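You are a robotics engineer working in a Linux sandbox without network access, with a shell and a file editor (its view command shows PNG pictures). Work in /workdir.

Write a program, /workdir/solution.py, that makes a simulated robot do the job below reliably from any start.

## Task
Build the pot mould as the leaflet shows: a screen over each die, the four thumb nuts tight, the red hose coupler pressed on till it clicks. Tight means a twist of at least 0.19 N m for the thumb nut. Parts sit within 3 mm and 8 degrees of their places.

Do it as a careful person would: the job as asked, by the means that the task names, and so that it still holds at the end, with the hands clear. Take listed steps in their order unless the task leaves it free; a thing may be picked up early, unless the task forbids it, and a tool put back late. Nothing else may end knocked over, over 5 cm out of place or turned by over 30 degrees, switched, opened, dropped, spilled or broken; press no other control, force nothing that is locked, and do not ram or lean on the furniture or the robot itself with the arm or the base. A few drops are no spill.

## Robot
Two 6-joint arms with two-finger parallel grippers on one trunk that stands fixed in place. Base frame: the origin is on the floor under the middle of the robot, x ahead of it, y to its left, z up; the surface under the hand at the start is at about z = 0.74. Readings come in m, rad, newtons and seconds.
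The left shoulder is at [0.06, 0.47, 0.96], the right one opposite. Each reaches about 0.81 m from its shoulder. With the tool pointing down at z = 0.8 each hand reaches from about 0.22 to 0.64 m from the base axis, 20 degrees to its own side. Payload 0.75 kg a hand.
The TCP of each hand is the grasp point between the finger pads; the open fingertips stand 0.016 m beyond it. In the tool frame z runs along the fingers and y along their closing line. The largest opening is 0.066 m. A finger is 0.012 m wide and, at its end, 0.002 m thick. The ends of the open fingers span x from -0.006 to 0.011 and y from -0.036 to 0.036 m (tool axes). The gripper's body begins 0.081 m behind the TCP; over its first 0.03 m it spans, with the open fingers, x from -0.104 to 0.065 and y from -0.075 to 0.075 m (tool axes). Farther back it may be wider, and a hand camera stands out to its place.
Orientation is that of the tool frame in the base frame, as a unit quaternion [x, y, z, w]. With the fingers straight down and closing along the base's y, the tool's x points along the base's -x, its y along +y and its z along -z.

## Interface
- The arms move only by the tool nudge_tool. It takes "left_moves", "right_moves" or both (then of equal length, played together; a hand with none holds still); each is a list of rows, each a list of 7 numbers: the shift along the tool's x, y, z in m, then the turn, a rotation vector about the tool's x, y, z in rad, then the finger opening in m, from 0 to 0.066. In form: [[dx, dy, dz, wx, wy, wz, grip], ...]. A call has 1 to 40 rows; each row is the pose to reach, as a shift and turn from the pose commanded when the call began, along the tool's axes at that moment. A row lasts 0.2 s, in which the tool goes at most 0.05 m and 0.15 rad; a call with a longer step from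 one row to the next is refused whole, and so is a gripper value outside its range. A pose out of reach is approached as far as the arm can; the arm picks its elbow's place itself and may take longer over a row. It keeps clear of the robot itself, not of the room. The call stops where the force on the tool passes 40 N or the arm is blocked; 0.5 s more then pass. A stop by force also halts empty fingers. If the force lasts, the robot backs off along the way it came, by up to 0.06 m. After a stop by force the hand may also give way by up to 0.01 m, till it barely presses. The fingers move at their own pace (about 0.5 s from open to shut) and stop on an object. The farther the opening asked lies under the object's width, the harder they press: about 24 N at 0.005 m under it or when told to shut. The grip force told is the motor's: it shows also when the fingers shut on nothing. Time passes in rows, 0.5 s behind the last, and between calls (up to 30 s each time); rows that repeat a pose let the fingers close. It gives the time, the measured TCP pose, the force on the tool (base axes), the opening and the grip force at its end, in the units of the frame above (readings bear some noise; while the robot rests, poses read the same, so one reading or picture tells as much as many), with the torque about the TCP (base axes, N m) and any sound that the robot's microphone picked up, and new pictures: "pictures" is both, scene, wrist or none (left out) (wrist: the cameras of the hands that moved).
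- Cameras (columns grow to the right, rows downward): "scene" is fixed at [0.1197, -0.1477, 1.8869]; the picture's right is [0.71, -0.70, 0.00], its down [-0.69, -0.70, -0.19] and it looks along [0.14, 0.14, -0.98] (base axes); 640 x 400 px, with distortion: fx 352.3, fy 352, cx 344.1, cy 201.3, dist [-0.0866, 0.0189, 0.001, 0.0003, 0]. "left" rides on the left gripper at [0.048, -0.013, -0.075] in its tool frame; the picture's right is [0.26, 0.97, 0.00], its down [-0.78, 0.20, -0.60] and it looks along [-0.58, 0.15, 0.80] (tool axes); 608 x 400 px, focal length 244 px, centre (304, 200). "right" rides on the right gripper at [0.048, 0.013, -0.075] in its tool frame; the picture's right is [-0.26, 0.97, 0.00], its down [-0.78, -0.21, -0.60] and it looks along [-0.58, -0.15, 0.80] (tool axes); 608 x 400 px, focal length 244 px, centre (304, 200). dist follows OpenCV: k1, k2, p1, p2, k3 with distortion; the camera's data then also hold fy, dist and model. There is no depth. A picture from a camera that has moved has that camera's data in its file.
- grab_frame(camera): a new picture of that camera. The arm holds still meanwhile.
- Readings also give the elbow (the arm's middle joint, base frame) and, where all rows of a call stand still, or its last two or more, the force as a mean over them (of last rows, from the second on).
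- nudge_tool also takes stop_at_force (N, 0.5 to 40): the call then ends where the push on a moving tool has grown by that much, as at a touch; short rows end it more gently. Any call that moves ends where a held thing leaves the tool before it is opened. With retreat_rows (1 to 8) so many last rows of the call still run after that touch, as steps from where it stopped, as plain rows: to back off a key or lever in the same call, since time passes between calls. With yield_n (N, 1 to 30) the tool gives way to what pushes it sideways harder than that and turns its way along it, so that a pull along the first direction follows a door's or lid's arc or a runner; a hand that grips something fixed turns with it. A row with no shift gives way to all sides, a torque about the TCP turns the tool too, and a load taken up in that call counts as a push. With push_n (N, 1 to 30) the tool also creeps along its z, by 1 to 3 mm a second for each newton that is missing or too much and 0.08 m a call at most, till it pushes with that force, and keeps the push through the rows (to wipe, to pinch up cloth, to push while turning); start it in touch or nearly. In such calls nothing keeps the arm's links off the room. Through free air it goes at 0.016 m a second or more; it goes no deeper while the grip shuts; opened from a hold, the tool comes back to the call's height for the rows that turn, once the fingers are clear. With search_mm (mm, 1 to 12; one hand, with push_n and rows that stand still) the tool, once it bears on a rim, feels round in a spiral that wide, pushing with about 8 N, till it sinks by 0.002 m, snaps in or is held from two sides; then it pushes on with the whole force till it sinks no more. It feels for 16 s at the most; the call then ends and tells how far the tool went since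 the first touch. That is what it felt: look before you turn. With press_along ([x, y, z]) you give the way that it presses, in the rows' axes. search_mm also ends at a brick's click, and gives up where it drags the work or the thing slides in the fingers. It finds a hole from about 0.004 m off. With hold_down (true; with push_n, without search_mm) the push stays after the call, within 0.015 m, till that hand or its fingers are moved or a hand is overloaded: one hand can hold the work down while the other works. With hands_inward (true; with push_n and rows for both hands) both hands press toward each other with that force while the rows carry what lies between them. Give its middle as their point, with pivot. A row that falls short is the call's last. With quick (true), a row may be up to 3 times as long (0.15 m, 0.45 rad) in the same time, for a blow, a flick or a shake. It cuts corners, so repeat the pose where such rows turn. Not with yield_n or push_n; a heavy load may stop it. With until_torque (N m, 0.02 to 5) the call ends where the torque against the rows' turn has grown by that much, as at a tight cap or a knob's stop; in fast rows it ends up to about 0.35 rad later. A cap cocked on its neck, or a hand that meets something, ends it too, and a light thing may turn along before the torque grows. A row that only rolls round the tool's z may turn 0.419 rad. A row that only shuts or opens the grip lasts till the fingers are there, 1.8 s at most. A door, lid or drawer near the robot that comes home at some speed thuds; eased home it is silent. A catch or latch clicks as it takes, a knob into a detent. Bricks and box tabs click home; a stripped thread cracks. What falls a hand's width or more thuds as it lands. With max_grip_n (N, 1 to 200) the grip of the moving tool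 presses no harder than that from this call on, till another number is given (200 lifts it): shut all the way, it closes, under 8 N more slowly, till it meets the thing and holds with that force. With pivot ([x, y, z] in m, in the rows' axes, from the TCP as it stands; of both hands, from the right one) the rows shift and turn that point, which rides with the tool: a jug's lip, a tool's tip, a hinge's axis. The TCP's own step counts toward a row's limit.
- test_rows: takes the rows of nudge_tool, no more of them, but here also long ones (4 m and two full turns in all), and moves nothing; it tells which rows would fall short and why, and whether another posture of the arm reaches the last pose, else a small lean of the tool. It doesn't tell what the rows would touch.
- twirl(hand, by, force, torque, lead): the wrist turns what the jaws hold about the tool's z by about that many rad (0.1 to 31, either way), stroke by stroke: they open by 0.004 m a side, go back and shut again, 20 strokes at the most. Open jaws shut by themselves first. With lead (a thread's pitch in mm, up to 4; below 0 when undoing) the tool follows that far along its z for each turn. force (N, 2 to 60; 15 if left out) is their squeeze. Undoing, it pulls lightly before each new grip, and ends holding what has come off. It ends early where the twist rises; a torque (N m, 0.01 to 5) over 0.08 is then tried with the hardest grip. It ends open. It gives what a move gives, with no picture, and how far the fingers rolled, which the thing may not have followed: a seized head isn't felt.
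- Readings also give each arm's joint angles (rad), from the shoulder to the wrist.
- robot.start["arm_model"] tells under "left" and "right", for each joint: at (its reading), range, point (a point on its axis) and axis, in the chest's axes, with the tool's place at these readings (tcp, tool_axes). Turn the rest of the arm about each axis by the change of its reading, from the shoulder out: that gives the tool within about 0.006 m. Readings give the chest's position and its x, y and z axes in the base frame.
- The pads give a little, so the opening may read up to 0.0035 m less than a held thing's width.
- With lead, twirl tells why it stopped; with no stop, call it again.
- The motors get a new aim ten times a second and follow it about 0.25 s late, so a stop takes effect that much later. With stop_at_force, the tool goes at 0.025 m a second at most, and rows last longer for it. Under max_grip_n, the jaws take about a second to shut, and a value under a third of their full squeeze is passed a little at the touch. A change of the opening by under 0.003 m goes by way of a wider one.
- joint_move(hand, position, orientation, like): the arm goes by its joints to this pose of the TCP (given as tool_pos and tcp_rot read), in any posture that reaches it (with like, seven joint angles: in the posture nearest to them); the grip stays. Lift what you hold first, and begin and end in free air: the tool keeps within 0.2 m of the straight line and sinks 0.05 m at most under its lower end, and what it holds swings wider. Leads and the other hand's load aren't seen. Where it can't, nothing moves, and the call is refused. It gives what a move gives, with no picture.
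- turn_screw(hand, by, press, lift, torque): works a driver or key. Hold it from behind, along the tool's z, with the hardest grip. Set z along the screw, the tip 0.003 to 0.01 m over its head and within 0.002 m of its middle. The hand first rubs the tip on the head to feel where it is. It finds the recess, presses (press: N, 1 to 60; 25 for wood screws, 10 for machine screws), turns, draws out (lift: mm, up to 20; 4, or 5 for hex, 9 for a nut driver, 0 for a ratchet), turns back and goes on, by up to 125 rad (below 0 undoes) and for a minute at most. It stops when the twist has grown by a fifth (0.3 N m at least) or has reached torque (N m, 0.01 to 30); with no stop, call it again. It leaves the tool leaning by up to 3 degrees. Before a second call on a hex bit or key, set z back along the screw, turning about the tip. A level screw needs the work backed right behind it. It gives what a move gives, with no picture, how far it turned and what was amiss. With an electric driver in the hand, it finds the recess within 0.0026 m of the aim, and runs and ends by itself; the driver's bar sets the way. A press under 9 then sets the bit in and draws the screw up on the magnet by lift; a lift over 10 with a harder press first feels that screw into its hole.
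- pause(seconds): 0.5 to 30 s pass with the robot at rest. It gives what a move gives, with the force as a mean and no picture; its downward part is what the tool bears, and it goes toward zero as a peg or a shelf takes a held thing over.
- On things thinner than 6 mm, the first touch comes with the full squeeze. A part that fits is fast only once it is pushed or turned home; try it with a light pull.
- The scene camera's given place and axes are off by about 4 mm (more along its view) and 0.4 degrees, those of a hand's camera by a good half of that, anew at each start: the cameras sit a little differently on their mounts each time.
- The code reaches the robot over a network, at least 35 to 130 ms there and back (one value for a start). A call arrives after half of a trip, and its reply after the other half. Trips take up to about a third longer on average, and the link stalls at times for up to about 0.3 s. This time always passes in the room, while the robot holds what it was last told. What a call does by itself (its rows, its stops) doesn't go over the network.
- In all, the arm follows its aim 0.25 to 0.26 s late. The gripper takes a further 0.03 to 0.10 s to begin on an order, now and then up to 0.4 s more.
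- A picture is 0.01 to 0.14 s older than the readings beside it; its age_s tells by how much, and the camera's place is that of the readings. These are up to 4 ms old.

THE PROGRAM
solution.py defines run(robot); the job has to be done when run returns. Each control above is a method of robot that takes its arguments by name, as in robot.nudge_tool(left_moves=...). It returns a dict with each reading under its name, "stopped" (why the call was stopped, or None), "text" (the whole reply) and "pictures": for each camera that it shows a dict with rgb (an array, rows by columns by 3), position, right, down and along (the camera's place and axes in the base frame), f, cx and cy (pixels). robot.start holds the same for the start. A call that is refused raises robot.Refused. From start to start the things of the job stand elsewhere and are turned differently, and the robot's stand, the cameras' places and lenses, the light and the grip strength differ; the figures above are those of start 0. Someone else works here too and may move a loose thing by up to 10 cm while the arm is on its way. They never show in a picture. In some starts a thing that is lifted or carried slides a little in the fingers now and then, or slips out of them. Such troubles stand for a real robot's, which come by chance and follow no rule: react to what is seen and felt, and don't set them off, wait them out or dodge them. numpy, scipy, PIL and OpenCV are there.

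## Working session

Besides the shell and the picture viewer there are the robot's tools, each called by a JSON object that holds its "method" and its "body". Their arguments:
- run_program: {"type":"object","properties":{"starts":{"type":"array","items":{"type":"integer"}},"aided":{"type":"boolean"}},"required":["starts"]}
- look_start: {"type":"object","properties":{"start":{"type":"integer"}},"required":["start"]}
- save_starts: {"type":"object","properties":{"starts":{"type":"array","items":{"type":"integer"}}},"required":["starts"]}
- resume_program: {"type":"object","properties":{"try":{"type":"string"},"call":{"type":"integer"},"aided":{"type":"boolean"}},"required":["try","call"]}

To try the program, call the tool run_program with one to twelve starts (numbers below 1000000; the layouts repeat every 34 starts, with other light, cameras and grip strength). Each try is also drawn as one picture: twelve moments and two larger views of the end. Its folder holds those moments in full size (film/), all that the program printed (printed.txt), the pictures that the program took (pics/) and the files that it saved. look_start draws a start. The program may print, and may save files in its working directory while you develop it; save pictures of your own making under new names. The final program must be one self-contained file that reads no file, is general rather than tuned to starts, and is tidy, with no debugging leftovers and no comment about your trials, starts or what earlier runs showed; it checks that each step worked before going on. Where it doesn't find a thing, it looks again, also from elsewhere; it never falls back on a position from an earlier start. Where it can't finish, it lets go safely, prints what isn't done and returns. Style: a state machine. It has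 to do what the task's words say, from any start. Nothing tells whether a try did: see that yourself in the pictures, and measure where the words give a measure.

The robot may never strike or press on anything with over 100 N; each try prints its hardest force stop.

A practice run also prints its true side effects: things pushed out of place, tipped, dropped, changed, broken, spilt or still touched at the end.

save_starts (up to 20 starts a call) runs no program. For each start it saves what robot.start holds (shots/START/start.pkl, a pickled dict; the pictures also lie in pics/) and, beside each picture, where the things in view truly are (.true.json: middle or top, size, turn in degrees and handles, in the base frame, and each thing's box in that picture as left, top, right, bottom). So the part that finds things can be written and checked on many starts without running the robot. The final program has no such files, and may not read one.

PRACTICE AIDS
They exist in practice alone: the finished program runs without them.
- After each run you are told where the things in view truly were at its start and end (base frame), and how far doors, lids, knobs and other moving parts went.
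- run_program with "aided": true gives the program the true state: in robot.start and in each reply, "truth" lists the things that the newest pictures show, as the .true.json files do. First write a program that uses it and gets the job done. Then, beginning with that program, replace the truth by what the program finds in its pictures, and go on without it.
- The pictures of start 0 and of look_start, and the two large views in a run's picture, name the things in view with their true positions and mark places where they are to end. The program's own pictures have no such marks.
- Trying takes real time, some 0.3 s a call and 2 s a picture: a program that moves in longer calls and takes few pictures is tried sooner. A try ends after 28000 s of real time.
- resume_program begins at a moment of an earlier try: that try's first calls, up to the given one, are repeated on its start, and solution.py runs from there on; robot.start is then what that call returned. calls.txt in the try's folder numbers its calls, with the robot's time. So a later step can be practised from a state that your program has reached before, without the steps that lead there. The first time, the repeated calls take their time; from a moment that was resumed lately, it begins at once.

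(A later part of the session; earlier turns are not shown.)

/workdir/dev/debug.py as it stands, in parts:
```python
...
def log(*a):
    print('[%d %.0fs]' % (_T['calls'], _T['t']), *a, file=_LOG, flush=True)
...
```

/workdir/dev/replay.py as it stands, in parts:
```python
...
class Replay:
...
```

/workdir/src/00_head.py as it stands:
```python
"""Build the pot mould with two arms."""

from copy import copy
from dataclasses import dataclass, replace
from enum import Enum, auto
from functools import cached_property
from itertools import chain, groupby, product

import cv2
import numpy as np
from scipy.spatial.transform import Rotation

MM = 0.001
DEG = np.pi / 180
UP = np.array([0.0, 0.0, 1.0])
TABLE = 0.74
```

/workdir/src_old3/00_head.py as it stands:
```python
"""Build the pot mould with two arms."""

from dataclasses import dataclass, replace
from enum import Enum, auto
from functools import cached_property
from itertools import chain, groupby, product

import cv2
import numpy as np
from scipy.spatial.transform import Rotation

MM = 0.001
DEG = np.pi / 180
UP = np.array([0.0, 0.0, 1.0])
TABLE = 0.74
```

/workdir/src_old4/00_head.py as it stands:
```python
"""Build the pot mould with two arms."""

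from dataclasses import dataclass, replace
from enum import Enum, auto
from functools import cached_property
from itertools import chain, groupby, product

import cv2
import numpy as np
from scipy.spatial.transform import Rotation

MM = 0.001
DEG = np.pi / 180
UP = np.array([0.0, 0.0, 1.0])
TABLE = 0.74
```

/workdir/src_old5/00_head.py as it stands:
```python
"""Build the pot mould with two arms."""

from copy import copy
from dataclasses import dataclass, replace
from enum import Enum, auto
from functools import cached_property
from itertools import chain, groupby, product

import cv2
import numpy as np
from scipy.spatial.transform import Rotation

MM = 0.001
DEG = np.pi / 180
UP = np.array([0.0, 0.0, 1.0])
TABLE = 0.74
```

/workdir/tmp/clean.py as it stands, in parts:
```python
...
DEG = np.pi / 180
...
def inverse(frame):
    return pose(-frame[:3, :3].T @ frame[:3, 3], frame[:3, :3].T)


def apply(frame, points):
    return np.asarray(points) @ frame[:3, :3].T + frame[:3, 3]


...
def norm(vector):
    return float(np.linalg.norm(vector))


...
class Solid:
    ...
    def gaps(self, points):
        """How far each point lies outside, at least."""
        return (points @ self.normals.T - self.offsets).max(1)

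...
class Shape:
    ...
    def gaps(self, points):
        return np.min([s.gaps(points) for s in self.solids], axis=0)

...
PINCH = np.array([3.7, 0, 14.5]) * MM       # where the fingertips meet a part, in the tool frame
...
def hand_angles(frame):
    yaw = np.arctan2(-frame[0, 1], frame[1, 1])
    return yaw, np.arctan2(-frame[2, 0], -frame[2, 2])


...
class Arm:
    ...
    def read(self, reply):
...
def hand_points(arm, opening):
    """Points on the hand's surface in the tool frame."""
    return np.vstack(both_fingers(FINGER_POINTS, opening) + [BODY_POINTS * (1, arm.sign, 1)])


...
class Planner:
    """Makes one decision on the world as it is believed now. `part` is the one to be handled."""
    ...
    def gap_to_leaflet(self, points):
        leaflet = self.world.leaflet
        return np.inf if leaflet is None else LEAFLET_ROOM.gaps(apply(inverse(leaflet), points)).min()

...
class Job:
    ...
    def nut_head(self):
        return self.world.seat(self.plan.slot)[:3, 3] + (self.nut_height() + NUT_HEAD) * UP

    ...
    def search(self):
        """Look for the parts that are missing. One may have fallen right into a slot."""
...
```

{"method": "run_program", "body": {"starts": [203,204,212,213,214,215,216,217,218,219,220,221], "aided": true}}

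```text
start 203: the program ran to its end; ended at 2108 s after 1345 calls; force stops 0; side effects: none; picture: runs/028_start203/film.png
truly, at the start (base frame, m): round die middle [0.366, 0.231, 0.757], turned 106.0 degrees; round screen middle [0.597, -0.192, 0.758], turned -101.0 degrees; round die middle [0.373, 0.458, 0.757], turned 175.0 degrees; round screen middle [0.355, -0.189, 0.758], turned -80.0 degrees; round die middle [0.621, 0.228, 0.757], turned 165.0 degrees; round screen middle [0.33, -0.4, 0.758], turned -62.0 degrees; round-hole clamp bar middle [0.537, 0.31, 0.745], turned -94.0 degrees; square die middle [0.374, 0.312, 0.757], turned 177.0 degrees; square screen middle [0.467, -0.226, 0.758], turned -120.0 degrees; square die middle [0.422, 0.39, 0.757], turned -116.0 degrees; square screen middle [0.42, -0.559, 0.758], turned -75.0 degrees; square die middle [0.316, -0.096, 0.757], turned -35.0 degrees; square screen middle [0.424, -0.313, 0.758], turned 79.0 degrees; square-hole clamp bar middle [0.58, -0.37, 0.745], turned -100.0 degrees; thumb nut middle [0.58, -0.087, 0.754], turned -80.0 degrees; thumb nut middle [0.312, -0.033, 0.754], turned -160.0 degrees
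truly, at the end (base frame, m): round screen middle [0.527, -0.02, 0.79], turned -52.0 degrees; round screen middle [0.528, 0.04, 0.79], turned -125.0 degrees; round screen middle [0.527, -0.08, 0.79], turned 178.0 degrees; round-hole clamp bar middle [0.527, -0.02, 0.779], turned -90.0 degrees; square screen middle [0.462, -0.02, 0.79], turned -90.0 degrees; square screen middle [0.463, -0.081, 0.79], turned 0.0 degrees; square screen middle [0.462, 0.039, 0.79], turned 90.0 degrees; square-hole clamp bar middle [0.462, -0.02, 0.779], turned -90.0 degrees; thumb nut middle [0.527, -0.136, 0.798], turned -21.0 degrees; thumb nut middle [0.527, 0.096, 0.798], turned 148.0 degrees; thumb nut middle [0.463, 0.096, 0.798], turned 178.0 degrees; thumb nut middle [0.463, -0.136, 0.798], turned 12.0 degrees; hose coupler middle [0.589, -0.02, 0.787], turned 162.0 degrees
grasp, round screen: it is not as it seemed from above
The mould is built.

start 204: the program ran to its end; ended at 2059 s after 1262 calls; force stops 0; side effects: none; picture: runs/028_start204/film.png
truly, at the start (base frame, m): round die middle [0.597, 0.214, 0.757], turned -51.0 degrees; round screen middle [0.287, -0.46, 0.758], turned -173.0 degrees; round die middle [0.383, 0.383, 0.757], turned 14.0 degrees; round screen middle [0.456, -0.393, 0.758], turned -97.0 degrees; round die middle [0.273, 0.328, 0.757], turned -56.0 degrees; round screen middle [0.369, -0.38, 0.758], turned 140.0 degrees; round-hole clamp bar middle [0.595, 0.442, 0.745], turned -138.0 degrees; square die middle [0.473, 0.249, 0.757], turned -3.0 degrees; square screen middle [0.356, -0.195, 0.758], turned 74.0 degrees; square die middle [0.348, 0.555, 0.757], turned -160.0 degrees; square screen middle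 [0.276, -0.222, 0.758], turned -72.0 degrees; square die middle [0.405, 0.266, 0.757], turned 105.0 degrees; square screen middle [0.276, -0.365, 0.758], turned -99.0 degrees; square-hole clamp bar middle [0.575, -0.225, 0.745], turned -69.0 degrees; thumb nut middle [0.33, 0.239, 0.754], turned -40.0 degrees; thumb nut middle [0.335, 0.06, 0.754], turned 40.0 degrees
truly, at the end (base frame, m): round screen middle [0.478, 0.09, 0.79], turned -9.0 degrees; round screen middle [0.478, 0.029, 0.79], turned -105.0 degrees; round screen middle [0.477, -0.03, 0.79], turned -139.0 degrees; round-hole clamp bar middle [0.478, 0.029, 0.779], turned 90.0 degrees; square screen middle [0.414, -0.03, 0.79], turned -180.0 degrees; square screen middle [0.413, 0.03, 0.79], turned -90.0 degrees; square screen middle [0.413, 0.09, 0.79], turned 90.0 degrees; square-hole clamp bar middle [0.414, 0.03, 0.779], turned -90.0 degrees; thumb nut middle [0.413, 0.146, 0.798], turned 48.0 degrees; thumb nut middle [0.477, -0.086, 0.798], turned -12.0 degrees; thumb nut middle [0.477, 0.146, 0.798], turned 135.0 degrees; thumb nut middle [0.413, -0.086, 0.798], turned -21.0 degrees; hose coupler middle [0.539, 0.03, 0.787], turned 35.0 degrees
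grasp, square screen: it is not as it seemed from above
The mould is built.

start 212: the program ran to its end; ended at 2317 s after 1554 calls; force stops 0; side effects: none; picture: runs/028_start212/film.png
truly, at the start (base frame, m): round die middle [0.361, 0.225, 0.757], turned -70.0 degrees; round screen middle [0.41, -0.407, 0.758], turned 179.0 degrees; round die middle [0.446, 0.396, 0.757], turned -153.0 degrees; round screen middle [0.561, -0.586, 0.758], turned -100.0 degrees; round die middle [0.333, 0.31, 0.757], turned -175.0 degrees; round screen middle [0.609, -0.339, 0.758], turned 91.0 degrees; round-hole clamp bar middle [0.645, 0.238, 0.745], turned 114.0 degrees; square die middle [0.609, 0.044, 0.757], turned 142.0 degrees; square screen middle [0.335, -0.26, 0.758], turned 123.0 degrees; square die middle [0.471, 0.281, 0.757], turned -38.0 degrees; square screen middle [0.322, -0.418, 0.758], turned -152.0 degrees; square die middle [0.428, 0.205, 0.757], turned 117.0 degrees; square screen middle [0.441, -0.56, 0.758], turned -99.0 degrees; square-hole clamp bar middle [0.535, -0.395, 0.745], turned -90.0 degrees; thumb nut middle [0.595, -0.121, 0.754], turned 113.0 degrees; thumb nut middle [0.381, -0.114, 0.754], turned -31.0 degrees
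truly, at the end (base frame, m): round screen middle [0.527, -0.129, 0.79], turned 134.0 degrees; round screen middle [0.527, -0.07, 0.79], turned -55.0 degrees; round screen middle [0.527, -0.01, 0.79], turned 151.0 degrees; round-hole clamp bar middle [0.526, -0.07, 0.779], turned 90.0 degrees; square screen middle [0.463, -0.069, 0.79], turned 180.0 degrees; square screen middle [0.463, -0.129, 0.79], turned 180.0 degrees; square screen middle [0.463, -0.01, 0.79], turned 90.0 degrees; square-hole clamp bar middle [0.462, -0.07, 0.779], turned -90.0 degrees; thumb nut middle [0.527, 0.046, 0.798], turned 73.0 degrees; thumb nut middle [0.527, -0.186, 0.798], turned -65.0 degrees; thumb nut middle [0.463, 0.046, 0.798], turned -95.0 degrees; thumb nut middle [0.463, -0.186, 0.798], turned 58.0 degrees; hose coupler middle [0.589, -0.07, 0.787], turned -123.0 degrees
grasp, round die: the left arm fell short: stopped in row 7 (left hand): the held thing left the tool; the commanded pose is now the measured one
grasp, square die: the left arm fell short: stopped in row 7 (left hand): the held thing left the tool; the commanded pose is now the measured one
grasp, square die: the left arm fell short: stopped in row 7 (left hand): the held thing left the tool; the commanded pose is now the measured one
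The mould is built.

start 213: the program ran to its end; ended at 2036 s after 1327 calls; force stops 0; side effects: none; picture: runs/028_start213/film.png
truly, at the start (base frame, m): round die middle [0.498, 0.498, 0.757], turned -20.0 degrees; round screen middle [0.612, -0.247, 0.758], turned 99.0 degrees; round die middle [0.463, 0.245, 0.757], turned -20.0 degrees; round screen middle [0.343, -0.071, 0.758], turned -163.0 degrees; round die middle [0.327, 0.302, 0.757], turned 138.0 degrees; round screen middle [0.444, -0.454, 0.758], turned 93.0 degrees; round-hole clamp bar middle [0.622, 0.362, 0.745], turned 70.0 degrees; square die middle [0.384, 0.184, 0.757], turned 37.0 degrees; square screen middle [0.352, -0.51, 0.758], turned 171.0 degrees; square die middle [0.44, 0.389, 0.757], turned 115.0 degrees; square screen middle [0.688, -0.285, 0.758], turned 12.0 degrees; square die middle [0.337, 0.021, 0.757], turned 7.0 degrees; square screen middle [0.408, -0.18, 0.758], turned 142.0 degrees; square-hole clamp bar middle [0.535, -0.345, 0.745], turned -90.0 degrees; thumb nut middle [0.699, 0.159, 0.754], turned -29.0 degrees; thumb nut middle [0.317, -0.247, 0.754], turned -126.0 degrees
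truly, at the end (base frame, m): round screen middle [0.527, 0.041, 0.79], turned 98.0 degrees; round screen middle [0.526, -0.02, 0.79], turned -178.0 degrees; round screen middle [0.527, -0.079, 0.79], turned -162.0 degrees; round-hole clamp bar middle [0.526, -0.02, 0.779], turned -90.0 degrees; square screen middle [0.462, 0.041, 0.79], turned 180.0 degrees; square screen middle [0.463, -0.019, 0.79], turned 90.0 degrees; square screen middle [0.463, -0.081, 0.79], turned -180.0 degrees; square-hole clamp bar middle [0.462, -0.02, 0.779], turned -90.0 degrees; thumb nut middle [0.463, 0.096, 0.798], turned -103.0 degrees; thumb nut middle [0.463, -0.136, 0.798], turned -114.0 degrees; thumb nut middle [0.527, 0.096, 0.798], turned -143.0 degrees; thumb nut middle [0.527, -0.136, 0.798], turned 49.0 degrees; hose coupler middle [0.589, -0.02, 0.787], turned 110.0 degrees
grasp, thumb nut: it is not as it seemed from above
The mould is built.

start 214: the program ran to its end; ended at 2305 s after 1569 calls; force stops 0; side effects: none; picture: runs/028_start214/film.png
truly, at the start (base frame, m): round die middle [0.434, 0.286, 0.757], turned 72.0 degrees; round screen middle [0.496, -0.136, 0.758], turned 24.0 degrees; round die middle [0.36, 0.276, 0.757], turned 55.0 degrees; round screen middle [0.629, -0.133, 0.758], turned 97.0 degrees; round die middle [0.577, 0.293, 0.757], turned 40.0 degrees; round-hole clamp bar middle [0.672, 0.262, 0.745], turned 92.0 degrees; square die middle [0.6, 0.207, 0.757], turned -133.0 degrees; square screen middle [0.423, -0.058, 0.758], turned -2.0 degrees; square die middle [0.493, 0.378, 0.757], turned -145.0 degrees; square screen middle [0.388, -0.155, 0.758], turned -94.0 degrees; square die middle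 [0.506, 0.454, 0.757], turned 115.0 degrees; square screen middle [0.573, -0.258, 0.758], turned -51.0 degrees; square-hole clamp bar middle [0.752, -0.305, 0.745], turned 136.0 degrees; thumb nut middle [0.431, 0.103, 0.754], turned -89.0 degrees; thumb nut middle [0.516, 0.252, 0.754], turned -108.0 degrees; thumb nut middle [0.471, -0.203, 0.754], turned -94.0 degrees
truly, at the end (base frame, m): round screen middle [0.577, -0.03, 0.79], turned -50.0 degrees; round screen middle [0.577, 0.029, 0.79], turned 82.0 degrees; round screen middle [0.578, 0.089, 0.79], turned -50.0 degrees; round-hole clamp bar middle [0.578, 0.03, 0.779], turned -90.0 degrees; square screen middle [0.514, -0.03, 0.79], turned 0.0 degrees; square screen middle [0.513, 0.09, 0.79], turned -90.0 degrees; square screen middle [0.513, 0.029, 0.79], turned 90.0 degrees; square-hole clamp bar middle [0.514, 0.029, 0.779], turned 90.0 degrees; thumb nut middle [0.577, 0.146, 0.798], turned -66.0 degrees; thumb nut middle [0.513, -0.086, 0.798], turned 51.0 degrees; thumb nut middle [0.577, -0.086, 0.798], turned 137.0 degrees; thumb nut middle [0.513, 0.146, 0.798], turned 37.0 degrees; hose coupler middle [0.639, 0.03, 0.787], turned 69.0 degrees
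The mould is built.

start 215: the program ran to its end; ended at 2092 s after 1368 calls; force stops 0; side effects: none; picture: runs/028_start215/film.png
truly, at the start (base frame, m): round die middle [0.624, 0.103, 0.757], turned 57.0 degrees; round die middle [0.329, -0.035, 0.757], turned 129.0 degrees; round screen middle [0.374, -0.348, 0.758], turned 173.0 degrees; round die middle [0.435, 0.513, 0.757], turned 150.0 degrees; round screen middle [0.341, -0.168, 0.758], turned 95.0 degrees; round-hole clamp bar middle [0.619, 0.383, 0.745], turned -47.0 degrees; square die middle [0.431, 0.25, 0.757], turned 116.0 degrees; square screen middle [0.49, -0.229, 0.758], turned -175.0 degrees; square die middle [0.371, 0.131, 0.757], turned 175.0 degrees; square screen middle [0.317, -0.467, 0.758], turned -100.0 degrees; square die middle [0.572, 0.184, 0.757], turned -26.0 degrees; square screen middle [0.409, -0.5, 0.758], turned 59.0 degrees; square-hole clamp bar middle [0.594, -0.352, 0.745], turned 79.0 degrees; thumb nut middle [0.312, 0.117, 0.754], turned -41.0 degrees; thumb nut middle [0.381, 0.039, 0.754], turned -39.0 degrees; thumb nut middle [0.595, -0.155, 0.754], turned -169.0 degrees
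truly, at the end (base frame, m): round screen middle [0.526, -0.02, 0.79], turned 2.0 degrees; round screen middle [0.527, -0.08, 0.79], turned -82.0 degrees; round screen middle [0.526, 0.04, 0.79], turned 65.0 degrees; round-hole clamp bar middle [0.526, -0.02, 0.779], turned -90.0 degrees; square screen middle [0.463, -0.02, 0.79], turned -90.0 degrees; square screen middle [0.463, -0.081, 0.79], turned 0.0 degrees; square screen middle [0.463, 0.04, 0.79], turned 90.0 degrees; square-hole clamp bar middle [0.463, -0.02, 0.779], turned 90.0 degrees; thumb nut middle [0.463, -0.136, 0.798], turned -52.0 degrees; thumb nut middle [0.463, 0.096, 0.798], turned -15.0 degrees; thumb nut middle [0.527, -0.136, 0.798], turned -126.0 degrees; thumb nut middle [0.527, 0.096, 0.798], turned -132.0 degrees; hose coupler middle [0.589, -0.02, 0.787], turned -70.0 degrees
The mould is built.

start 216: the program ran to its end; ended at 2554 s after 1613 calls; force stops 0; side effects: none; picture: runs/028_start216/film.png
truly, at the start (base frame, m): round die middle [0.368, 0.129, 0.757], turned -51.0 degrees; round screen middle [0.632, -0.183, 0.758], turned 146.0 degrees; round die middle [0.307, 0.214, 0.757], turned 44.0 degrees; round screen middle [0.412, -0.341, 0.758], turned -95.0 degrees; round die middle [0.428, 0.277, 0.757], turned 75.0 degrees; round screen middle [0.334, -0.506, 0.758], turned 144.0 degrees; round-hole clamp bar middle [0.612, 0.411, 0.745], turned 43.0 degrees; square die middle [0.332, 0.471, 0.757], turned -16.0 degrees; square screen middle [0.387, 0.022, 0.758], turned 108.0 degrees; square die middle [0.439, 0.394, 0.757], turned -56.0 degrees; square screen middle [0.333, -0.412, 0.758], turned -112.0 degrees; square die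 middle [0.46, 0.179, 0.757], turned -14.0 degrees; square screen middle [0.641, -0.307, 0.758], turned 83.0 degrees; square-hole clamp bar middle [0.535, -0.345, 0.745], turned -90.0 degrees; thumb nut middle [0.387, 0.191, 0.754], turned 31.0 degrees; thumb nut middle [0.337, 0.402, 0.754], turned 70.0 degrees
truly, at the end (base frame, m): round screen middle [0.526, -0.02, 0.79], turned 177.0 degrees; round screen middle [0.527, 0.041, 0.79], turned -116.0 degrees; round screen middle [0.527, -0.08, 0.79], turned 137.0 degrees; round-hole clamp bar middle [0.526, -0.02, 0.779], turned -90.0 degrees; square screen middle [0.463, 0.04, 0.79], turned -180.0 degrees; square screen middle [0.462, -0.08, 0.79], turned -90.0 degrees; square screen middle [0.463, -0.02, 0.79], turned -180.0 degrees; square-hole clamp bar middle [0.462, -0.02, 0.779], turned -90.0 degrees; thumb nut middle [0.527, 0.096, 0.798], turned -78.0 degrees; thumb nut middle [0.463, -0.136, 0.798], turned -13.0 degrees; thumb nut middle [0.463, 0.096, 0.798], turned 115.0 degrees; thumb nut middle [0.527, -0.136, 0.798], turned -11.0 degrees; hose coupler middle [0.589, -0.02, 0.787], turned -56.0 degrees
carry, round screen: the right arm fell short: stopped in row 15 (right hand): the held thing left the tool; the commanded pose is now the measured one
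carry, round screen: it has slipped in the fingers or out of them
screw, thumb nut: the fingers did not close on it
The mould is built.

start 217: the program ran to its end; ended at 2378 s after 1639 calls; force stops 0; side effects: none; picture: runs/028_start217/film.png
truly, at the start (base frame, m): round die middle [0.557, 0.288, 0.757], turned 143.0 degrees; round screen middle [0.618, -0.009, 0.758], turned 150.0 degrees; round die middle [0.464, 0.483, 0.757], turned -178.0 degrees; round screen middle [0.411, -0.448, 0.758], turned -38.0 degrees; round die middle [0.515, 0.544, 0.757], turned 26.0 degrees; round screen middle [0.465, -0.175, 0.758], turned 97.0 degrees; round-hole clamp bar middle [0.347, 0.349, 0.745], turned 90.0 degrees; square die middle [0.326, 0.161, 0.757], turned -160.0 degrees; square screen middle [0.363, 0.012, 0.758], turned -72.0 degrees; square die middle [0.534, 0.359, 0.757], turned -42.0 degrees; square screen middle [0.395, -0.334, 0.758], turned -51.0 degrees; square die middle [0.345, 0.534, 0.757], turned 15.0 degrees; square screen middle [0.304, -0.241, 0.758], turned -138.0 degrees; square-hole clamp bar middle [0.661, -0.193, 0.745], turned 50.0 degrees; thumb nut middle [0.632, 0.09, 0.754], turned 79.0 degrees; thumb nut middle [0.386, 0.141, 0.754], turned 13.0 degrees
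truly, at the end (base frame, m): round screen middle [0.527, 0.139, 0.79], turned 135.0 degrees; round screen middle [0.527, 0.08, 0.79], turned -41.0 degrees; round screen middle [0.527, 0.02, 0.79], turned 156.0 degrees; round-hole clamp bar middle [0.528, 0.079, 0.779], turned 90.0 degrees; square screen middle [0.464, 0.02, 0.79], turned -90.0 degrees; square screen middle [0.463, 0.08, 0.79], turned 90.0 degrees; square screen middle [0.463, 0.14, 0.79], turned -180.0 degrees; square-hole clamp bar middle [0.464, 0.081, 0.779], turned 90.0 degrees; thumb nut middle [0.527, 0.196, 0.798], turned 116.0 degrees; thumb nut middle [0.463, 0.196, 0.798], turned 4.0 degrees; thumb nut middle [0.463, -0.036, 0.798], turned -92.0 degrees; thumb nut middle [0.527, -0.036, 0.798], turned 167.0 degrees; hose coupler middle [0.589, 0.08, 0.787], turned 125.0 degrees
grasp, round die: it is not as it seemed from above
grasp, round die: the left arm fell short: stopped in row 7 (left hand): the held thing left the tool; the commanded pose is now the measured one
carry, round screen: it has slipped in the fingers or out of them
The mould is built.

start 218: the program ran to its end; ended at 2065 s after 1311 calls; force stops 0; side effects: none; picture: runs/028_start218/film.png
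truly, at the start (base frame, m): round die middle [0.346, -0.054, 0.757], turned 178.0 degrees; round screen middle [0.324, -0.352, 0.758], turned -127.0 degrees; round die middle [0.303, 0.102, 0.757], turned 111.0 degrees; round screen middle [0.662, -0.281, 0.758], turned 144.0 degrees; round die middle [0.358, 0.311, 0.757], turned -115.0 degrees; round screen middle [0.634, -0.368, 0.758], turned -132.0 degrees; round-hole clamp bar middle [0.611, 0.345, 0.745], turned -83.0 degrees; square die middle [0.42, 0.52, 0.757], turned 159.0 degrees; square screen middle [0.378, 0.06, 0.758], turned -173.0 degrees; square die middle [0.617, 0.156, 0.757], turned 159.0 degrees; square screen middle [0.626, -0.097, 0.758], turned -64.0 degrees; square die middle [0.395, 0.177, 0.757], turned 155.0 degrees; square screen middle [0.32, -0.216, 0.758], turned 17.0 degrees; square-hole clamp bar middle [0.535, -0.345, 0.745], turned -90.0 degrees; thumb nut middle [0.388, -0.005, 0.754], turned 92.0 degrees; thumb nut middle [0.317, 0.229, 0.754], turned -98.0 degrees
truly, at the end (base frame, m): round screen middle [0.527, -0.079, 0.79], turned 140.0 degrees; round screen middle [0.527, -0.019, 0.79], turned 168.0 degrees; round screen middle [0.527, 0.04, 0.79], turned -114.0 degrees; round-hole clamp bar middle [0.526, -0.02, 0.779], turned -90.0 degrees; square screen middle [0.463, 0.041, 0.79], turned -180.0 degrees; square screen middle [0.463, -0.08, 0.79], turned 0.0 degrees; square screen middle [0.463, -0.02, 0.79], turned 0.0 degrees; square-hole clamp bar middle [0.462, -0.019, 0.779], turned -90.0 degrees; thumb nut middle [0.527, 0.096, 0.798], turned 16.0 degrees; thumb nut middle [0.463, 0.096, 0.798], turned -74.0 degrees; thumb nut middle [0.527, -0.136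, 0.798], turned 150.0 degrees; thumb nut middle [0.463, -0.136, 0.798], turned 104.0 degrees; hose coupler middle [0.589, -0.02, 0.787], turned -35.0 degrees
The mould is built.

start 219: the program ran to its end; ended at 2031 s after 1311 calls; force stops 0; side effects: none; picture: runs/028_start219/film.png
truly, at the start (base frame, m): round die middle [0.402, 0.447, 0.757], turned 86.0 degrees; round screen middle [0.286, -0.518, 0.758], turned -90.0 degrees; round die middle [0.281, -0.041, 0.757], turned 22.0 degrees; round screen middle [0.606, -0.224, 0.758], turned -106.0 degrees; round die middle [0.341, 0.348, 0.757], turned 87.0 degrees; round screen middle [0.293, -0.207, 0.758], turned -126.0 degrees; round-hole clamp bar middle [0.516, 0.287, 0.745], turned 13.0 degrees; square die middle [0.576, 0.061, 0.757], turned -110.0 degrees; square screen middle [0.279, -0.339, 0.758], turned -112.0 degrees; square die middle [0.388, 0.185, 0.757], turned -150.0 degrees; square screen middle [0.367, -0.601, 0.758], turned -61.0 degrees; square die middle [0.323, 0.21, 0.757], turned -128.0 degrees; square screen middle [0.628, -0.322, 0.758], turned -116.0 degrees; square-hole clamp bar middle [0.465, -0.434, 0.745], turned -83.0 degrees; thumb nut middle [0.378, 0.103, 0.754], turned -40.0 degrees; thumb nut middle [0.329, -0.13, 0.754], turned 113.0 degrees
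truly, at the end (base frame, m): round screen middle [0.477, -0.13, 0.79], turned -136.0 degrees; round screen middle [0.477, -0.011, 0.79], turned -76.0 degrees; round screen middle [0.477, -0.07, 0.79], turned -156.0 degrees; round-hole clamp bar middle [0.478, -0.07, 0.779], turned -90.0 degrees; square screen middle [0.413, -0.13, 0.79], turned -90.0 degrees; square screen middle [0.412, -0.071, 0.79], turned 90.0 degrees; square screen middle [0.412, -0.011, 0.79], turned 0.0 degrees; square-hole clamp bar middle [0.412, -0.07, 0.779], turned 90.0 degrees; thumb nut middle [0.413, -0.186, 0.798], turned -13.0 degrees; thumb nut middle [0.477, -0.186, 0.798], turned 174.0 degrees; thumb nut middle [0.413, 0.046, 0.798], turned 68.0 degrees; thumb nut middle [0.477, 0.046, 0.798], turned 107.0 degrees; hose coupler middle [0.539, -0.07, 0.787], turned 145.0 degrees
The mould is built.

start 220: the program ran to its end; ended at 2363 s after 1542 calls; force stops 0; side effects: none; picture: runs/028_start220/film.png
truly, at the start (base frame, m): round die middle [0.453, 0.081, 0.757], turned -172.0 degrees; round screen middle [0.52, -0.171, 0.758], turned -38.0 degrees; round die middle [0.4, 0.345, 0.757], turned 64.0 degrees; round screen middle [0.491, -0.475, 0.758], turned -95.0 degrees; round die middle [0.587, 0.263, 0.757], turned -51.0 degrees; round screen middle [0.37, -0.093, 0.758], turned -139.0 degrees; round-hole clamp bar middle [0.589, 0.443, 0.745], turned -90.0 degrees; square die middle [0.366, 0.505, 0.757], turned 63.0 degrees; square screen middle [0.629, -0.16, 0.758], turned 155.0 degrees; square die middle [0.369, 0.426, 0.757], turned 121.0 degrees; square screen middle [0.401, -0.234, 0.758], turned 44.0 degrees; square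 die middle [0.504, 0.371, 0.757], turned -32.0 degrees; square screen middle [0.553, -0.298, 0.758], turned -109.0 degrees; square-hole clamp bar middle [0.735, -0.331, 0.745], turned 141.0 degrees; thumb nut middle [0.673, 0.256, 0.754], turned -164.0 degrees; thumb nut middle [0.665, 0.189, 0.754], turned -179.0 degrees
truly, at the end (base frame, m): round screen middle [0.577, -0.031, 0.79], turned -69.0 degrees; round screen middle [0.577, 0.09, 0.79], turned -67.0 degrees; round screen middle [0.577, 0.03, 0.79], turned -95.0 degrees; round-hole clamp bar middle [0.578, 0.029, 0.779], turned -90.0 degrees; square screen middle [0.514, 0.03, 0.79], turned 180.0 degrees; square screen middle [0.513, 0.09, 0.79], turned 0.0 degrees; square screen middle [0.513, -0.031, 0.79], turned -90.0 degrees; square-hole clamp bar middle [0.514, 0.03, 0.779], turned 90.0 degrees; thumb nut middle [0.577, 0.146, 0.798], turned -169.0 degrees; thumb nut middle [0.513, -0.086, 0.798], turned 69.0 degrees; thumb nut middle [0.577, -0.086, 0.798], turned -124.0 degrees; thumb nut middle [0.513, 0.146, 0.798], turned -156.0 degrees; hose coupler middle [0.639, 0.03, 0.787], turned 94.0 degrees
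grasp, round die: it is not as it seemed from above
grasp, square screen: the right arm fell short: stopped in row 7 (right hand): the held thing left the tool; the commanded pose is now the measured one
The mould is built.

start 221: the program ran to its end; ended at 2296 s after 1576 calls; force stops 0; side effects: none; picture: runs/028_start221/film.png
truly, at the start (base frame, m): round die middle [0.671, 0.3, 0.757], turned -121.0 degrees; round screen middle [0.326, 0.035, 0.758], turned -3.0 degrees; round die middle [0.384, 0.505, 0.757], turned -148.0 degrees; round screen middle [0.442, -0.37, 0.758], turned -82.0 degrees; round die middle [0.443, 0.311, 0.757], turned -54.0 degrees; round screen middle [0.619, -0.208, 0.758], turned 171.0 degrees; round-hole clamp bar middle [0.525, 0.434, 0.745], turned -92.0 degrees; square die middle [0.364, 0.385, 0.757], turned -122.0 degrees; square screen middle [0.386, -0.086, 0.758], turned -122.0 degrees; square die middle [0.338, 0.259, 0.757], turned 9.0 degrees; square screen middle [0.322, -0.217, 0.758], turned 110.0 degrees; square die middle [0.626, 0.412, 0.757], turned -64.0 degrees; square screen middle [0.451, -0.198, 0.758], turned 98.0 degrees; square-hole clamp bar middle [0.536, -0.282, 0.745], turned -86.0 degrees; thumb nut middle [0.346, 0.127, 0.754], turned -178.0 degrees; thumb nut middle [0.395, 0.239, 0.754], turned -162.0 degrees
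truly, at the end (base frame, m): round screen middle [0.527, 0.02, 0.79], turned -18.0 degrees; round screen middle [0.528, 0.139, 0.79], turned -97.0 degrees; round screen middle [0.527, 0.08, 0.79], turned -135.0 degrees; round-hole clamp bar middle [0.528, 0.08, 0.779], turned -90.0 degrees; square screen middle [0.463, 0.02, 0.79], turned -180.0 degrees; square screen middle [0.463, 0.14, 0.79], turned -180.0 degrees; square screen middle [0.463, 0.08, 0.79], turned 90.0 degrees; square-hole clamp bar middle [0.464, 0.081, 0.779], turned -90.0 degrees; thumb nut middle [0.463, -0.036, 0.798], turned 76.0 degrees; thumb nut middle [0.527, 0.196, 0.798], turned -86.0 degrees; thumb nut middle [0.463, 0.196, 0.798], turned -35.0 degrees; thumb nut middle [0.527, -0.036, 0.798], turned -131.0 degrees; hose coupler middle [0.589, 0.08, 0.787], turned -123.0 degrees
carry, round die: it has slipped in the fingers or out of them
grasp, round die: it is not as it seemed from above
carry, square die: the left arm fell short: stopped in row 1 (left hand): the held thing left the tool; the commanded pose is now the measured one
insert, round screen: it does not go down to its seat
The mould is built.
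```

```bash
cd /workdir; grep -n -B14 -A22 "did not close" runs/028_start216/log.txt | cut -c1-210 | head -60; echo; grep -n -B22 -A24 "does not go down" runs/028_start221/log.txt | cut -c1-210 | head -60
```

```text
892-[883 1332s]   look v0883_l merit 0.77 shake 0.2mm 0.07deg
893-[883 1332s]   nut [0.24 0.84 2.81] 0.78 [('thumb nut', [0.527, 0.096, 0.8], -68.0, 0, [0.786, 0.814])]
894-[886 1339s]   settle [ 2.14 -2.13  3.26]
895-[887 1340s]   settle [ 2.84 -2.64  3.49]
896-[889 1346s]   stroke 23 18.0 [-0.03 -1.12  2.12] F [-10.   8.   4.] M [0.12 0.11 0.04] open 26.6 sq 22
897-[892 1349s]   look v0892_l merit 0.77 shake 0.1mm 0.07deg
898-[892 1349s]   nut [0.24 0.85 2.25] 0.78 [('thumb nut', [0.527, 0.096, 0.8], 136.0, 0, [0.786, 0.814])]
899-[895 1356s]   settle [ 1.5  -2.16  1.97]
900-[896 1357s]   settle [ 1.97 -2.63  6.54]
901-[898 1363s]   stroke 23 18.0 [-0.18 -0.94  4.58] F [-9.  8.  7.] M [0.15 0.16 0.08] open 26.6 sq 22
902-[901 1366s]   look v0901_l merit 0.77 shake 0.1mm 0.09deg
903-[901 1366s]   nut [0.23 0.87 1.7 ] 0.78 [('thumb nut', [0.527, 0.096, 0.799], -22.0, 0, [0.785, 0.813])]
904-[904 1373s]   settle [ 3.2  -3.17  2.77]
905-[905 1373s]   settle [ 0.99 -1.5   6.97]
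906:[906 1374s] TROUBLE the fingers did not close on it
907-[906 1374s] RECOVER
908-[909 1378s] CHOOSE
909-[909 1378s] VERIFY
910-[909 1378s]   sits thumb nut (0.2 0.9 1.7 y0.0 l0.4) 0.78/1.00 [('thumb nut', [0.527, 0.096, 0.799], -16.0, 0, [0.785, 0.813])]
911-[909 1378s] CHOOSE
912-[909 1378s] LOCATE
913-[913 1392s]   seek thumb nut ['t0 0.77'] [-0.21 -0.17 -0.  ] 
914-[913 1392s]   look v0913_r merit 0.63 shake 0.2mm 0.06deg
915-[913 1392s] GRASP
916-[913 1392s]   plan thumb nut (416.9 -236.2 740.0 y-0.0 l0.0) right cost 0.1 tilt 22 [-0.   0.  19.5] to (32.0 -116.0 44.3 y0.0 l0.0) [ 0.43  0.52  1.94  0.6   0.61 -1.65]
917-[915 1395s]   settle [2.07 0.19 1.08]
918-[916 1396s]   settle [-2.11  1.02 -0.43]
919-[917 1397s]   settle [ 0.65  0.86 -0.25]
920-[919 1398s]   seek thumb nut ['t0 0.78'] [-0.1   0.09  0.  ] 
921-[919 1398s]   look v0919_r merit 0.64 shake 0.2mm 0.04deg
922-[920 1399s]   settle [ 0.48 -0.07  2.07]
923-[922 1401s]   settle [0.61 0.46 0.91]
924-[923 1402s]   shut [-0.45  0.36  0.31] F [-0. -0.  2.] M [-0.03  0.    0.01] open 26.7 sq 22 [('thumb nut', [0.418, -0.237, 0.754], -12.0, 0, [0.74, 0.768])]
925-[924 1404s] CARRY
926-[926 1405s]   held thumb nut 0.77 ['0.77', '0.75', '0.60'] [-0.02 -0.11  0.01 -8.4   3.08  0.01]
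927-[926 1405s]   look v0926_r merit 0.65 shake 0.2mm 0.05deg
928-[926 1405s]   carry cost 0.0 yaw 106 tilt 22 [ 0.5   0.88  1.04  0.38  1.16 -1.49] F [ 1.  0. -1.] M [ 0.01 -0.03  0.  ] open 26.7 sq 22

473-[434 576s]   look v0434_r merit 0.73 shake 0.0mm 0.00deg
474-[434 576s]   carry cost 0.8 yaw 60 tilt 41 [ 0.83  1.11  0.73  0.22  0.59 -0.34] F [ 0.  0. -2.] M [ 0.03 -0.02 -0.02] open 36.0 sq 33
475-[435 580s] ALIGN
476-[437 581s]   held round screen 0.72 ['0.72', '0.72', '0.57'] [-0.36  0.28  0.05 -3.68 -0.67  0.  ]
477-[437 581s]   look v0437_r merit 0.74 shake 0.1mm 0.07deg
478-[438 582s]   settle [-3.61  0.16 -4.29]
479-[439 583s]   settle [-2.81  0.3  -3.36]
480-[440 584s]   settle [0.38 0.15 1.09]
481-[441 584s]   settle [ 0.59 -0.2  -1.05]
482-[443 585s]   held round screen 0.69 ['0.69', '0.71', '0.61'] [-0.13  0.19  0.13 -2.94 -4.92 -0.  ]
483-[443 585s]   look v0443_r merit 0.73 shake 0.2mm 0.09deg
484-[444 586s]   settle [-0.57 -2.   -2.72]
485-[445 587s]   settle [3.04 1.04 4.54]
486-[446 588s]   settle [ 0.89 -1.89 -3.82]
487-[447 589s]   settle [-0.93 -1.07 -2.04]
488-[448 590s]   settle [ 0.79 -0.05  1.54]
489-[448 590s]   over [ 0.84  0.01 39.04] F [-1. -3. -1.] M [-0.02  0.01  0.03] open 36.0 sq 33 [('round die', [0.527, 0.08, 0.789], 15.0, 0, [0.772, 0.806]), ('round screen', [0.528, 0.08, 0.829], -115.0, 1, [
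490-[448 590s] INSERT
491-[449 591s]   wiggle 0.0 [-1.1  -3.61 25.02] F [ 0. -1. -0.] M [ 0.01 -0.02  0.  ] open 34.5 sq 30
492-[450 592s]   wiggle 0.0 [0.86 0.15 3.26] F [-3. -4.  6.] M [-0.07 -0.05 -0.07] open 34.5 sq 30
493-[451 596s]   wiggle 0.0015 [1.13 1.81 3.53] F [1. 1. 5.] M [-0.14 -0.05 -0.03] open 34.5 sq 30
494-[452 600s]   wiggle 0.0025 [0.73 2.02 3.2 ] F [2. 3. 2.] M [-0.03 -0.05 -0.06] open 34.5 sq 29
495:[452 600s] TROUBLE it does not go down to its seat
496-[452 600s] RECOVER
497-[454 603s] CARRY
498-[456 604s]   held round screen 0.25 ['0.73', '0.72', '0.54'] [ -1.05  -0.04  -3.03 -11.21 -20.36   0.02]
499-[456 604s]   look v0456_r merit 0.75 shake 0.3mm 0.09deg
500-[456 604s]   carry cost 1.2 yaw 45 tilt 39 [ 0.89  1.13  0.67 -0.12  0.64  0.19] F [ 0.  0. -2.] M [ 0.01 -0.05 -0.03] open 34.5 sq 28
501-[458 607s] ALIGN
502-[460 608s]   held round screen 0.70 ['0.70', '0.61', '0.53'] [-0.1  -0.02 -0.33  3.94  8.98 -0.  ]
503-[460 608s]   look v0460_r merit 0.74 shake 0.1mm 0.09deg
504-[461 609s]   settle [-0.4   0.66  0.37]
505-[462 610s]   settle [-1.47 -2.68 -7.13]
506-[463 611s]   settle [0.67 0.54 2.28]
507-[465 612s]   held round screen 0.70 ['0.70', '0.63', '0.55'] [ 0.09 -0.02 -0.08  2.7   0.19 -0.  ]
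508-[465 612s]   look v0465_r merit 0.73 shake 0.1mm 0.08deg
509-[466 613s]   settle [-0.5  -0.17 -4.39]
510-[467 614s]   settle [-0.43 -1.25 -0.83]
511-[468 614s]   settle [0.75 0.37 0.65]
512-[469 615s]   settle [-0.16  1.29  0.38]
513-[470 616s]   settle [ 0.57 -0.93 -3.02]
514-[470 616s]   over [ 0.61 -0.97 34.48] F [ 4.  6. -1.] M [-0.01  0.04  0.05] open 34.4 sq 29 [('round die', [0.527, 0.08, 0.789], 7.0, 0, [0.772, 0.806]), ('round screen', [0.527, 0.079, 0.825], -135.0, 1, [
515-[470 616s] INSERT
516-[471 617s]   wiggle 0.0 [-0.92 -0.08 32.08] F [1. 0. 0.] M [ 0.    0.   -0.01] open 34.4 sq 28
517-[472 621s]   wiggle 0.0015 [-3.27 -0.87 25.58] F [ 4.  4. -1.] M [-0.01 -0.02 -0.01] open 34.4 sq 29
518-[473 622s]   wiggle 0.0 [-0.64 -0.29  0.43] F [-1. -0.  3.] M [-0.09  0.04  0.02] open 34.4 sq 29
519-[473 622s] RELEASE
```

```bash
cd /workdir && for s in 203 204 213 217 220 221; do echo == $s; grep -B6 "not as it seemed" runs/028_start$s/log.txt | grep -v settle| cut -c1-170 | head -8; done
```

```text
== 203
[310 445s]   seek round screen ['r0 0.06', 's0 0.01'] [ -6.39 -15.43   0.  ] 
[310 445s] FORGET round screen [ 0.59 -0.19  0.76]
[310 445s] sighted round screen (599.5 -122.4 740.0 y0.0 l0.0) 0.59
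[310 445s] sighted square screen (572.3 -241.6 776.8 y-103.4 l179.1) 0.25
[310 445s]   look v0310_r merit 0.72 shake 0.4mm 0.17deg
[310 445s] TROUBLE it is not as it seemed from above
== 204
[409 556s]   seek square screen ['r0 0.00', 's0 0.03'] [-5.07 11.09  0.  ] 
[409 556s] FORGET square screen [ 0.28 -0.22  0.76]
[409 556s] sighted square screen (350.7 -260.9 740.0 y22.9 l0.0) 0.45
[409 556s]   look v0409_r merit 0.71 shake 0.6mm 0.08deg
[409 556s] TROUBLE it is not as it seemed from above
== 213
[860 1227s]   seek thumb nut ['t0 0.03'] [ 2.49 13.03 -0.  ] 
[860 1227s] FORGET thumb nut [0.7  0.16 0.75]
[860 1227s] sighted thumb nut (701.5 237.2 747.7 y-159.5 l70.3) 0.45
[860 1227s]   look v0860_l merit 0.00 shake 0.0mm 0.00deg
[860 1227s] TROUBLE it is not as it seemed from above
== 217
[83 145s]   seek round die ['r0 0.05', 's0 0.01'] [ 5.19 15.92 -0.  ] 
[83 145s] FORGET round die [0.56 0.29 0.76]
[83 145s] sighted round die (602.7 253.4 740.0 y0.0 l0.0) 0.93
[83 145s] sighted round die (602.7 253.4 740.0 y0.0 l0.0) 0.93
[83 145s]   look v0083_l merit 0.72 shake 0.3mm 0.13deg
[83 145s] TROUBLE it is not as it seemed from above
== 220
[85 156s]   seek round die ['r0 0.03', 's0 0.00'] [-12.07 -16.35   0.  ] 
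[85 156s] FORGET round die [0.59 0.27 0.76]
[85 156s]   seek thumb nut ['t0 0.89'] [-0.21 -0.17  0.  ] 
[85 156s] sighted square die (538.0 274.1 740.0 y9.8 l0.0) 0.28
[85 156s]   look v0085_l merit 0.76 shake 0.1mm 0.11deg
[85 156s] TROUBLE it is not as it seemed from above
== 221
[106 172s]   seek round die ['r0 0.02', 's0 0.00'] [ 6.55 11.3   0.  ] 
[106 172s] FORGET round die [0.38 0.5  0.76]
[106 172s] sighted square die (442.1 585.2 740.0 y67.0 l0.0) 0.58
[106 172s]   look v0106_l merit 0.77 shake 0.2mm 0.08deg
[106 172s] TROUBLE it is not as it seemed from above
```

```bash
cd /workdir && cat > dev/t_stroke.py <<'E'
import re,glob,sys,numpy as np
for f in sorted(glob.glob(f'/workdir/runs/{sys.argv[1]}_start*/log.txt')):
    st=None;out={};key=None;last=None
    for l in open(f):
        m=re.match(r'\[(\d+) \d+s\] ([A-Z_]+)$',l)
        if m:st=m[2];key=None
        if st in('SCREW','TIGHTEN'):
            if ' look ' in l:arm=l.split('_')[1][0]
            m=re.search(r"\]   nut .*thumb nut', (\[[^\]]*),[^,\]]*\]",l)
            if m:key=(st[0],arm,m[1]);last=0
            m=re.search(r'settle \[(.*)\]',l)
            if m and key:last=np.linalg.norm([float(x) for x in m[1].split()])
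            m=re.search(r'stroke (\d+) ([\d.]+)',l)
            if (m or 'twist' in l) and key:out.setdefault(key+((m[1],m[2]) if m else ()),[]).append(round(float(last),1));key=None
    print(f.split('/')[-2],{k:v for k,v in out.items() if max(v)>2.5})
E
python3 dev/t_stroke.py 028 | cut -c1-600
cat > dev/t_x.py <<'E'
exec(open('/workdir/dev/replay.py').read())
R=Replay('028',216,906);w=R.w;j=R.job;a=j.arm
print(a.side,a.joints,a.opening,np.array(hand_angles(a.tool))/DEG,apply(a.tool,PINCH)*1e3,j.nut_head()*1e3,st(a))
for o in (.04,a.opening):
  loc=hand_points(a,o);pts=apply(a.tool,loc)
  for t in w.things:
    g=t.kind.shape.gaps(apply(inverse(t.frame),pts))
    if g.min()<.012:print(t.kind.name,t.place,[(tuple((loc[i]*1e3).round()),round(g[i]*1e3,1)) for i in g.argsort()[:3]])
print(Planner(w).gap_to_leaflet(pts))
E
python3 dev/t_x.py | sed 's/np.float64//g'; awk '$1=="R" && $NF>=898 && $NF<=907' runs/028_start216/trace.txt
```

```text
028_start203 {('S', 'l', '[0.527, 0.096', '25', '18.0'): [2.1, 0.7, 2.6, 0.0, 0.0, 0.0, 0.0, 0.8, 0.0, 0.0, 0.0, 1.6], ('T', 'l', '[0.527, 0.096'): [1.7, 2.7]}
028_start204 {}
028_start212 {('S', 'l', '[0.527, 0.046', '19', '34.0'): [2.5, 0.0, 1.5, 4.1, 2.0, 2.6, 2.1, 0.0, 0.0, 0.0, 0.0, 0.0, 0.0, 1.1, 0.0, 0.0]}
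028_start213 {}
028_start214 {('S', 'r', '[0.513, -0.086', '26', '18.0'): [1.3, 1.6, 1.2, 0.0, 0.0, 1.3, 4.0, 4.6, 4.0, 1.1, 4.3], ('T', 'r', '[0.513, -0.086'): [6.0, 5.9, 2.2, 0.9]}
028_start215 {}
028_start216 {('S', 'l', '[0.527, 0.096', '23', '18.0'): [5.1, 7.5, 6.0, 5.8, 4.4, 6.5, 6.0, 4.6, 5.8, 5.2, 7.3], ('S', 'r', '[0.527, -0.136', '31', '18.0'): [2.2, 0.0, 0.0, 1.4, 0.0, 4.3, 2.0, 2.5, 1.5], ('S', 'l', '[0.463, 0.096', '33', '18.0'): [4.6, 5.1, 4.9, 4.8, 5.6, 4.9, 2.8, 1.7, 0.7], ('T', 'l', '[0.527, 0.096'): [8.4, 2.4, 8.0, 3.6, 3.5], ('T', 'r', '[0.527, -0.136'): [0.8, 2.8, 1.1, 0.0]}
028_start217 {}
028_start218 {('S', 'l', '[0.527, 0.096', '23', '18.0'): [3.9, 1.8, 1.2, 0.0, 0.4, 0.0, 0.0, 0.7, 0.0, 0.0, 0.0, 0.0]}
028_start219 {}
028_start220 {('S', 'l', '[0.577, 0.146', '21', '18.0'): [1.6, 2.1, 4.2, 0.6, 0.0, 1.2, 0.0, 0.0, 0.0, 0.0, 0.0, 0.0, 0.0, 0.0], ('T', 'l', '[0.577, 0.146'): [3.3, 1.3]}
028_start221 {}
left [-0.77  1.09  0.56  0.31  1.47 -1.48] 0.0002 [38.28 18.  ] [527.85  92.49 815.46] [526.46  96.89 805.5 ] F [ 2. -2.  1.] M [-0.01  0.05  0.01] open 0.2 sq 18
thumb nut [0.53 0.1  0.79] [(((4.0), (20.0), (16.0)), (1.7)), (((-1.0), (20.0), (16.0)), (2.7)), (((9.0), (20.0), (16.0)), (2.9))]
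thumb nut [0.53 0.1  0.79] [(((9.0), (2.0), (16.0)), (0.1)), (((9.0), (0.0), (16.0)), (0.1)), (((9.0), (-0.0), (16.0)), (0.1))]
0.15312272925597747
R left -0.56596 1.10318 0.55195 -0.3123 1.48483 1.475 -8.8 7.6 6.9 0.15 0.16 0.08 0.0266 22.5 898
R left -0.56564 1.10161 0.55523 -0.31415 1.48491 1.478 0.8 -0.2 0.1 0.04 0.0 0.01 0.0395 0.0 899
R left -0.56568 1.14057 0.4901 -0.31217 1.50273 1.475 -3.4 3.0 -0.3 -0.03 -0.03 0.03 0.0395 0.0 902
R left -0.77165 1.11216 0.54617 0.30677 1.47011 -1.471 -3.6 3.9 0.2 -0.04 0.04 -0.02 0.0395 0.1 903
R left -0.77278 1.10254 0.56355 0.31213 1.45571 -1.48 4.1 -2.7 -0.7 0.0 0.0 0.03 0.0395 0.0 904
R left -0.77273 1.10082 0.55194 0.3091 1.48204 -1.477 -2.9 2.6 -0.3 -0.01 -0.01 0.02 0.0395 0.2 905
R left -0.77481 1.09076 0.56189 0.30708 1.46802 -1.477 1.6 -1.8 1.0 -0.01 0.05 0.01 0.0002 17.5 906
```

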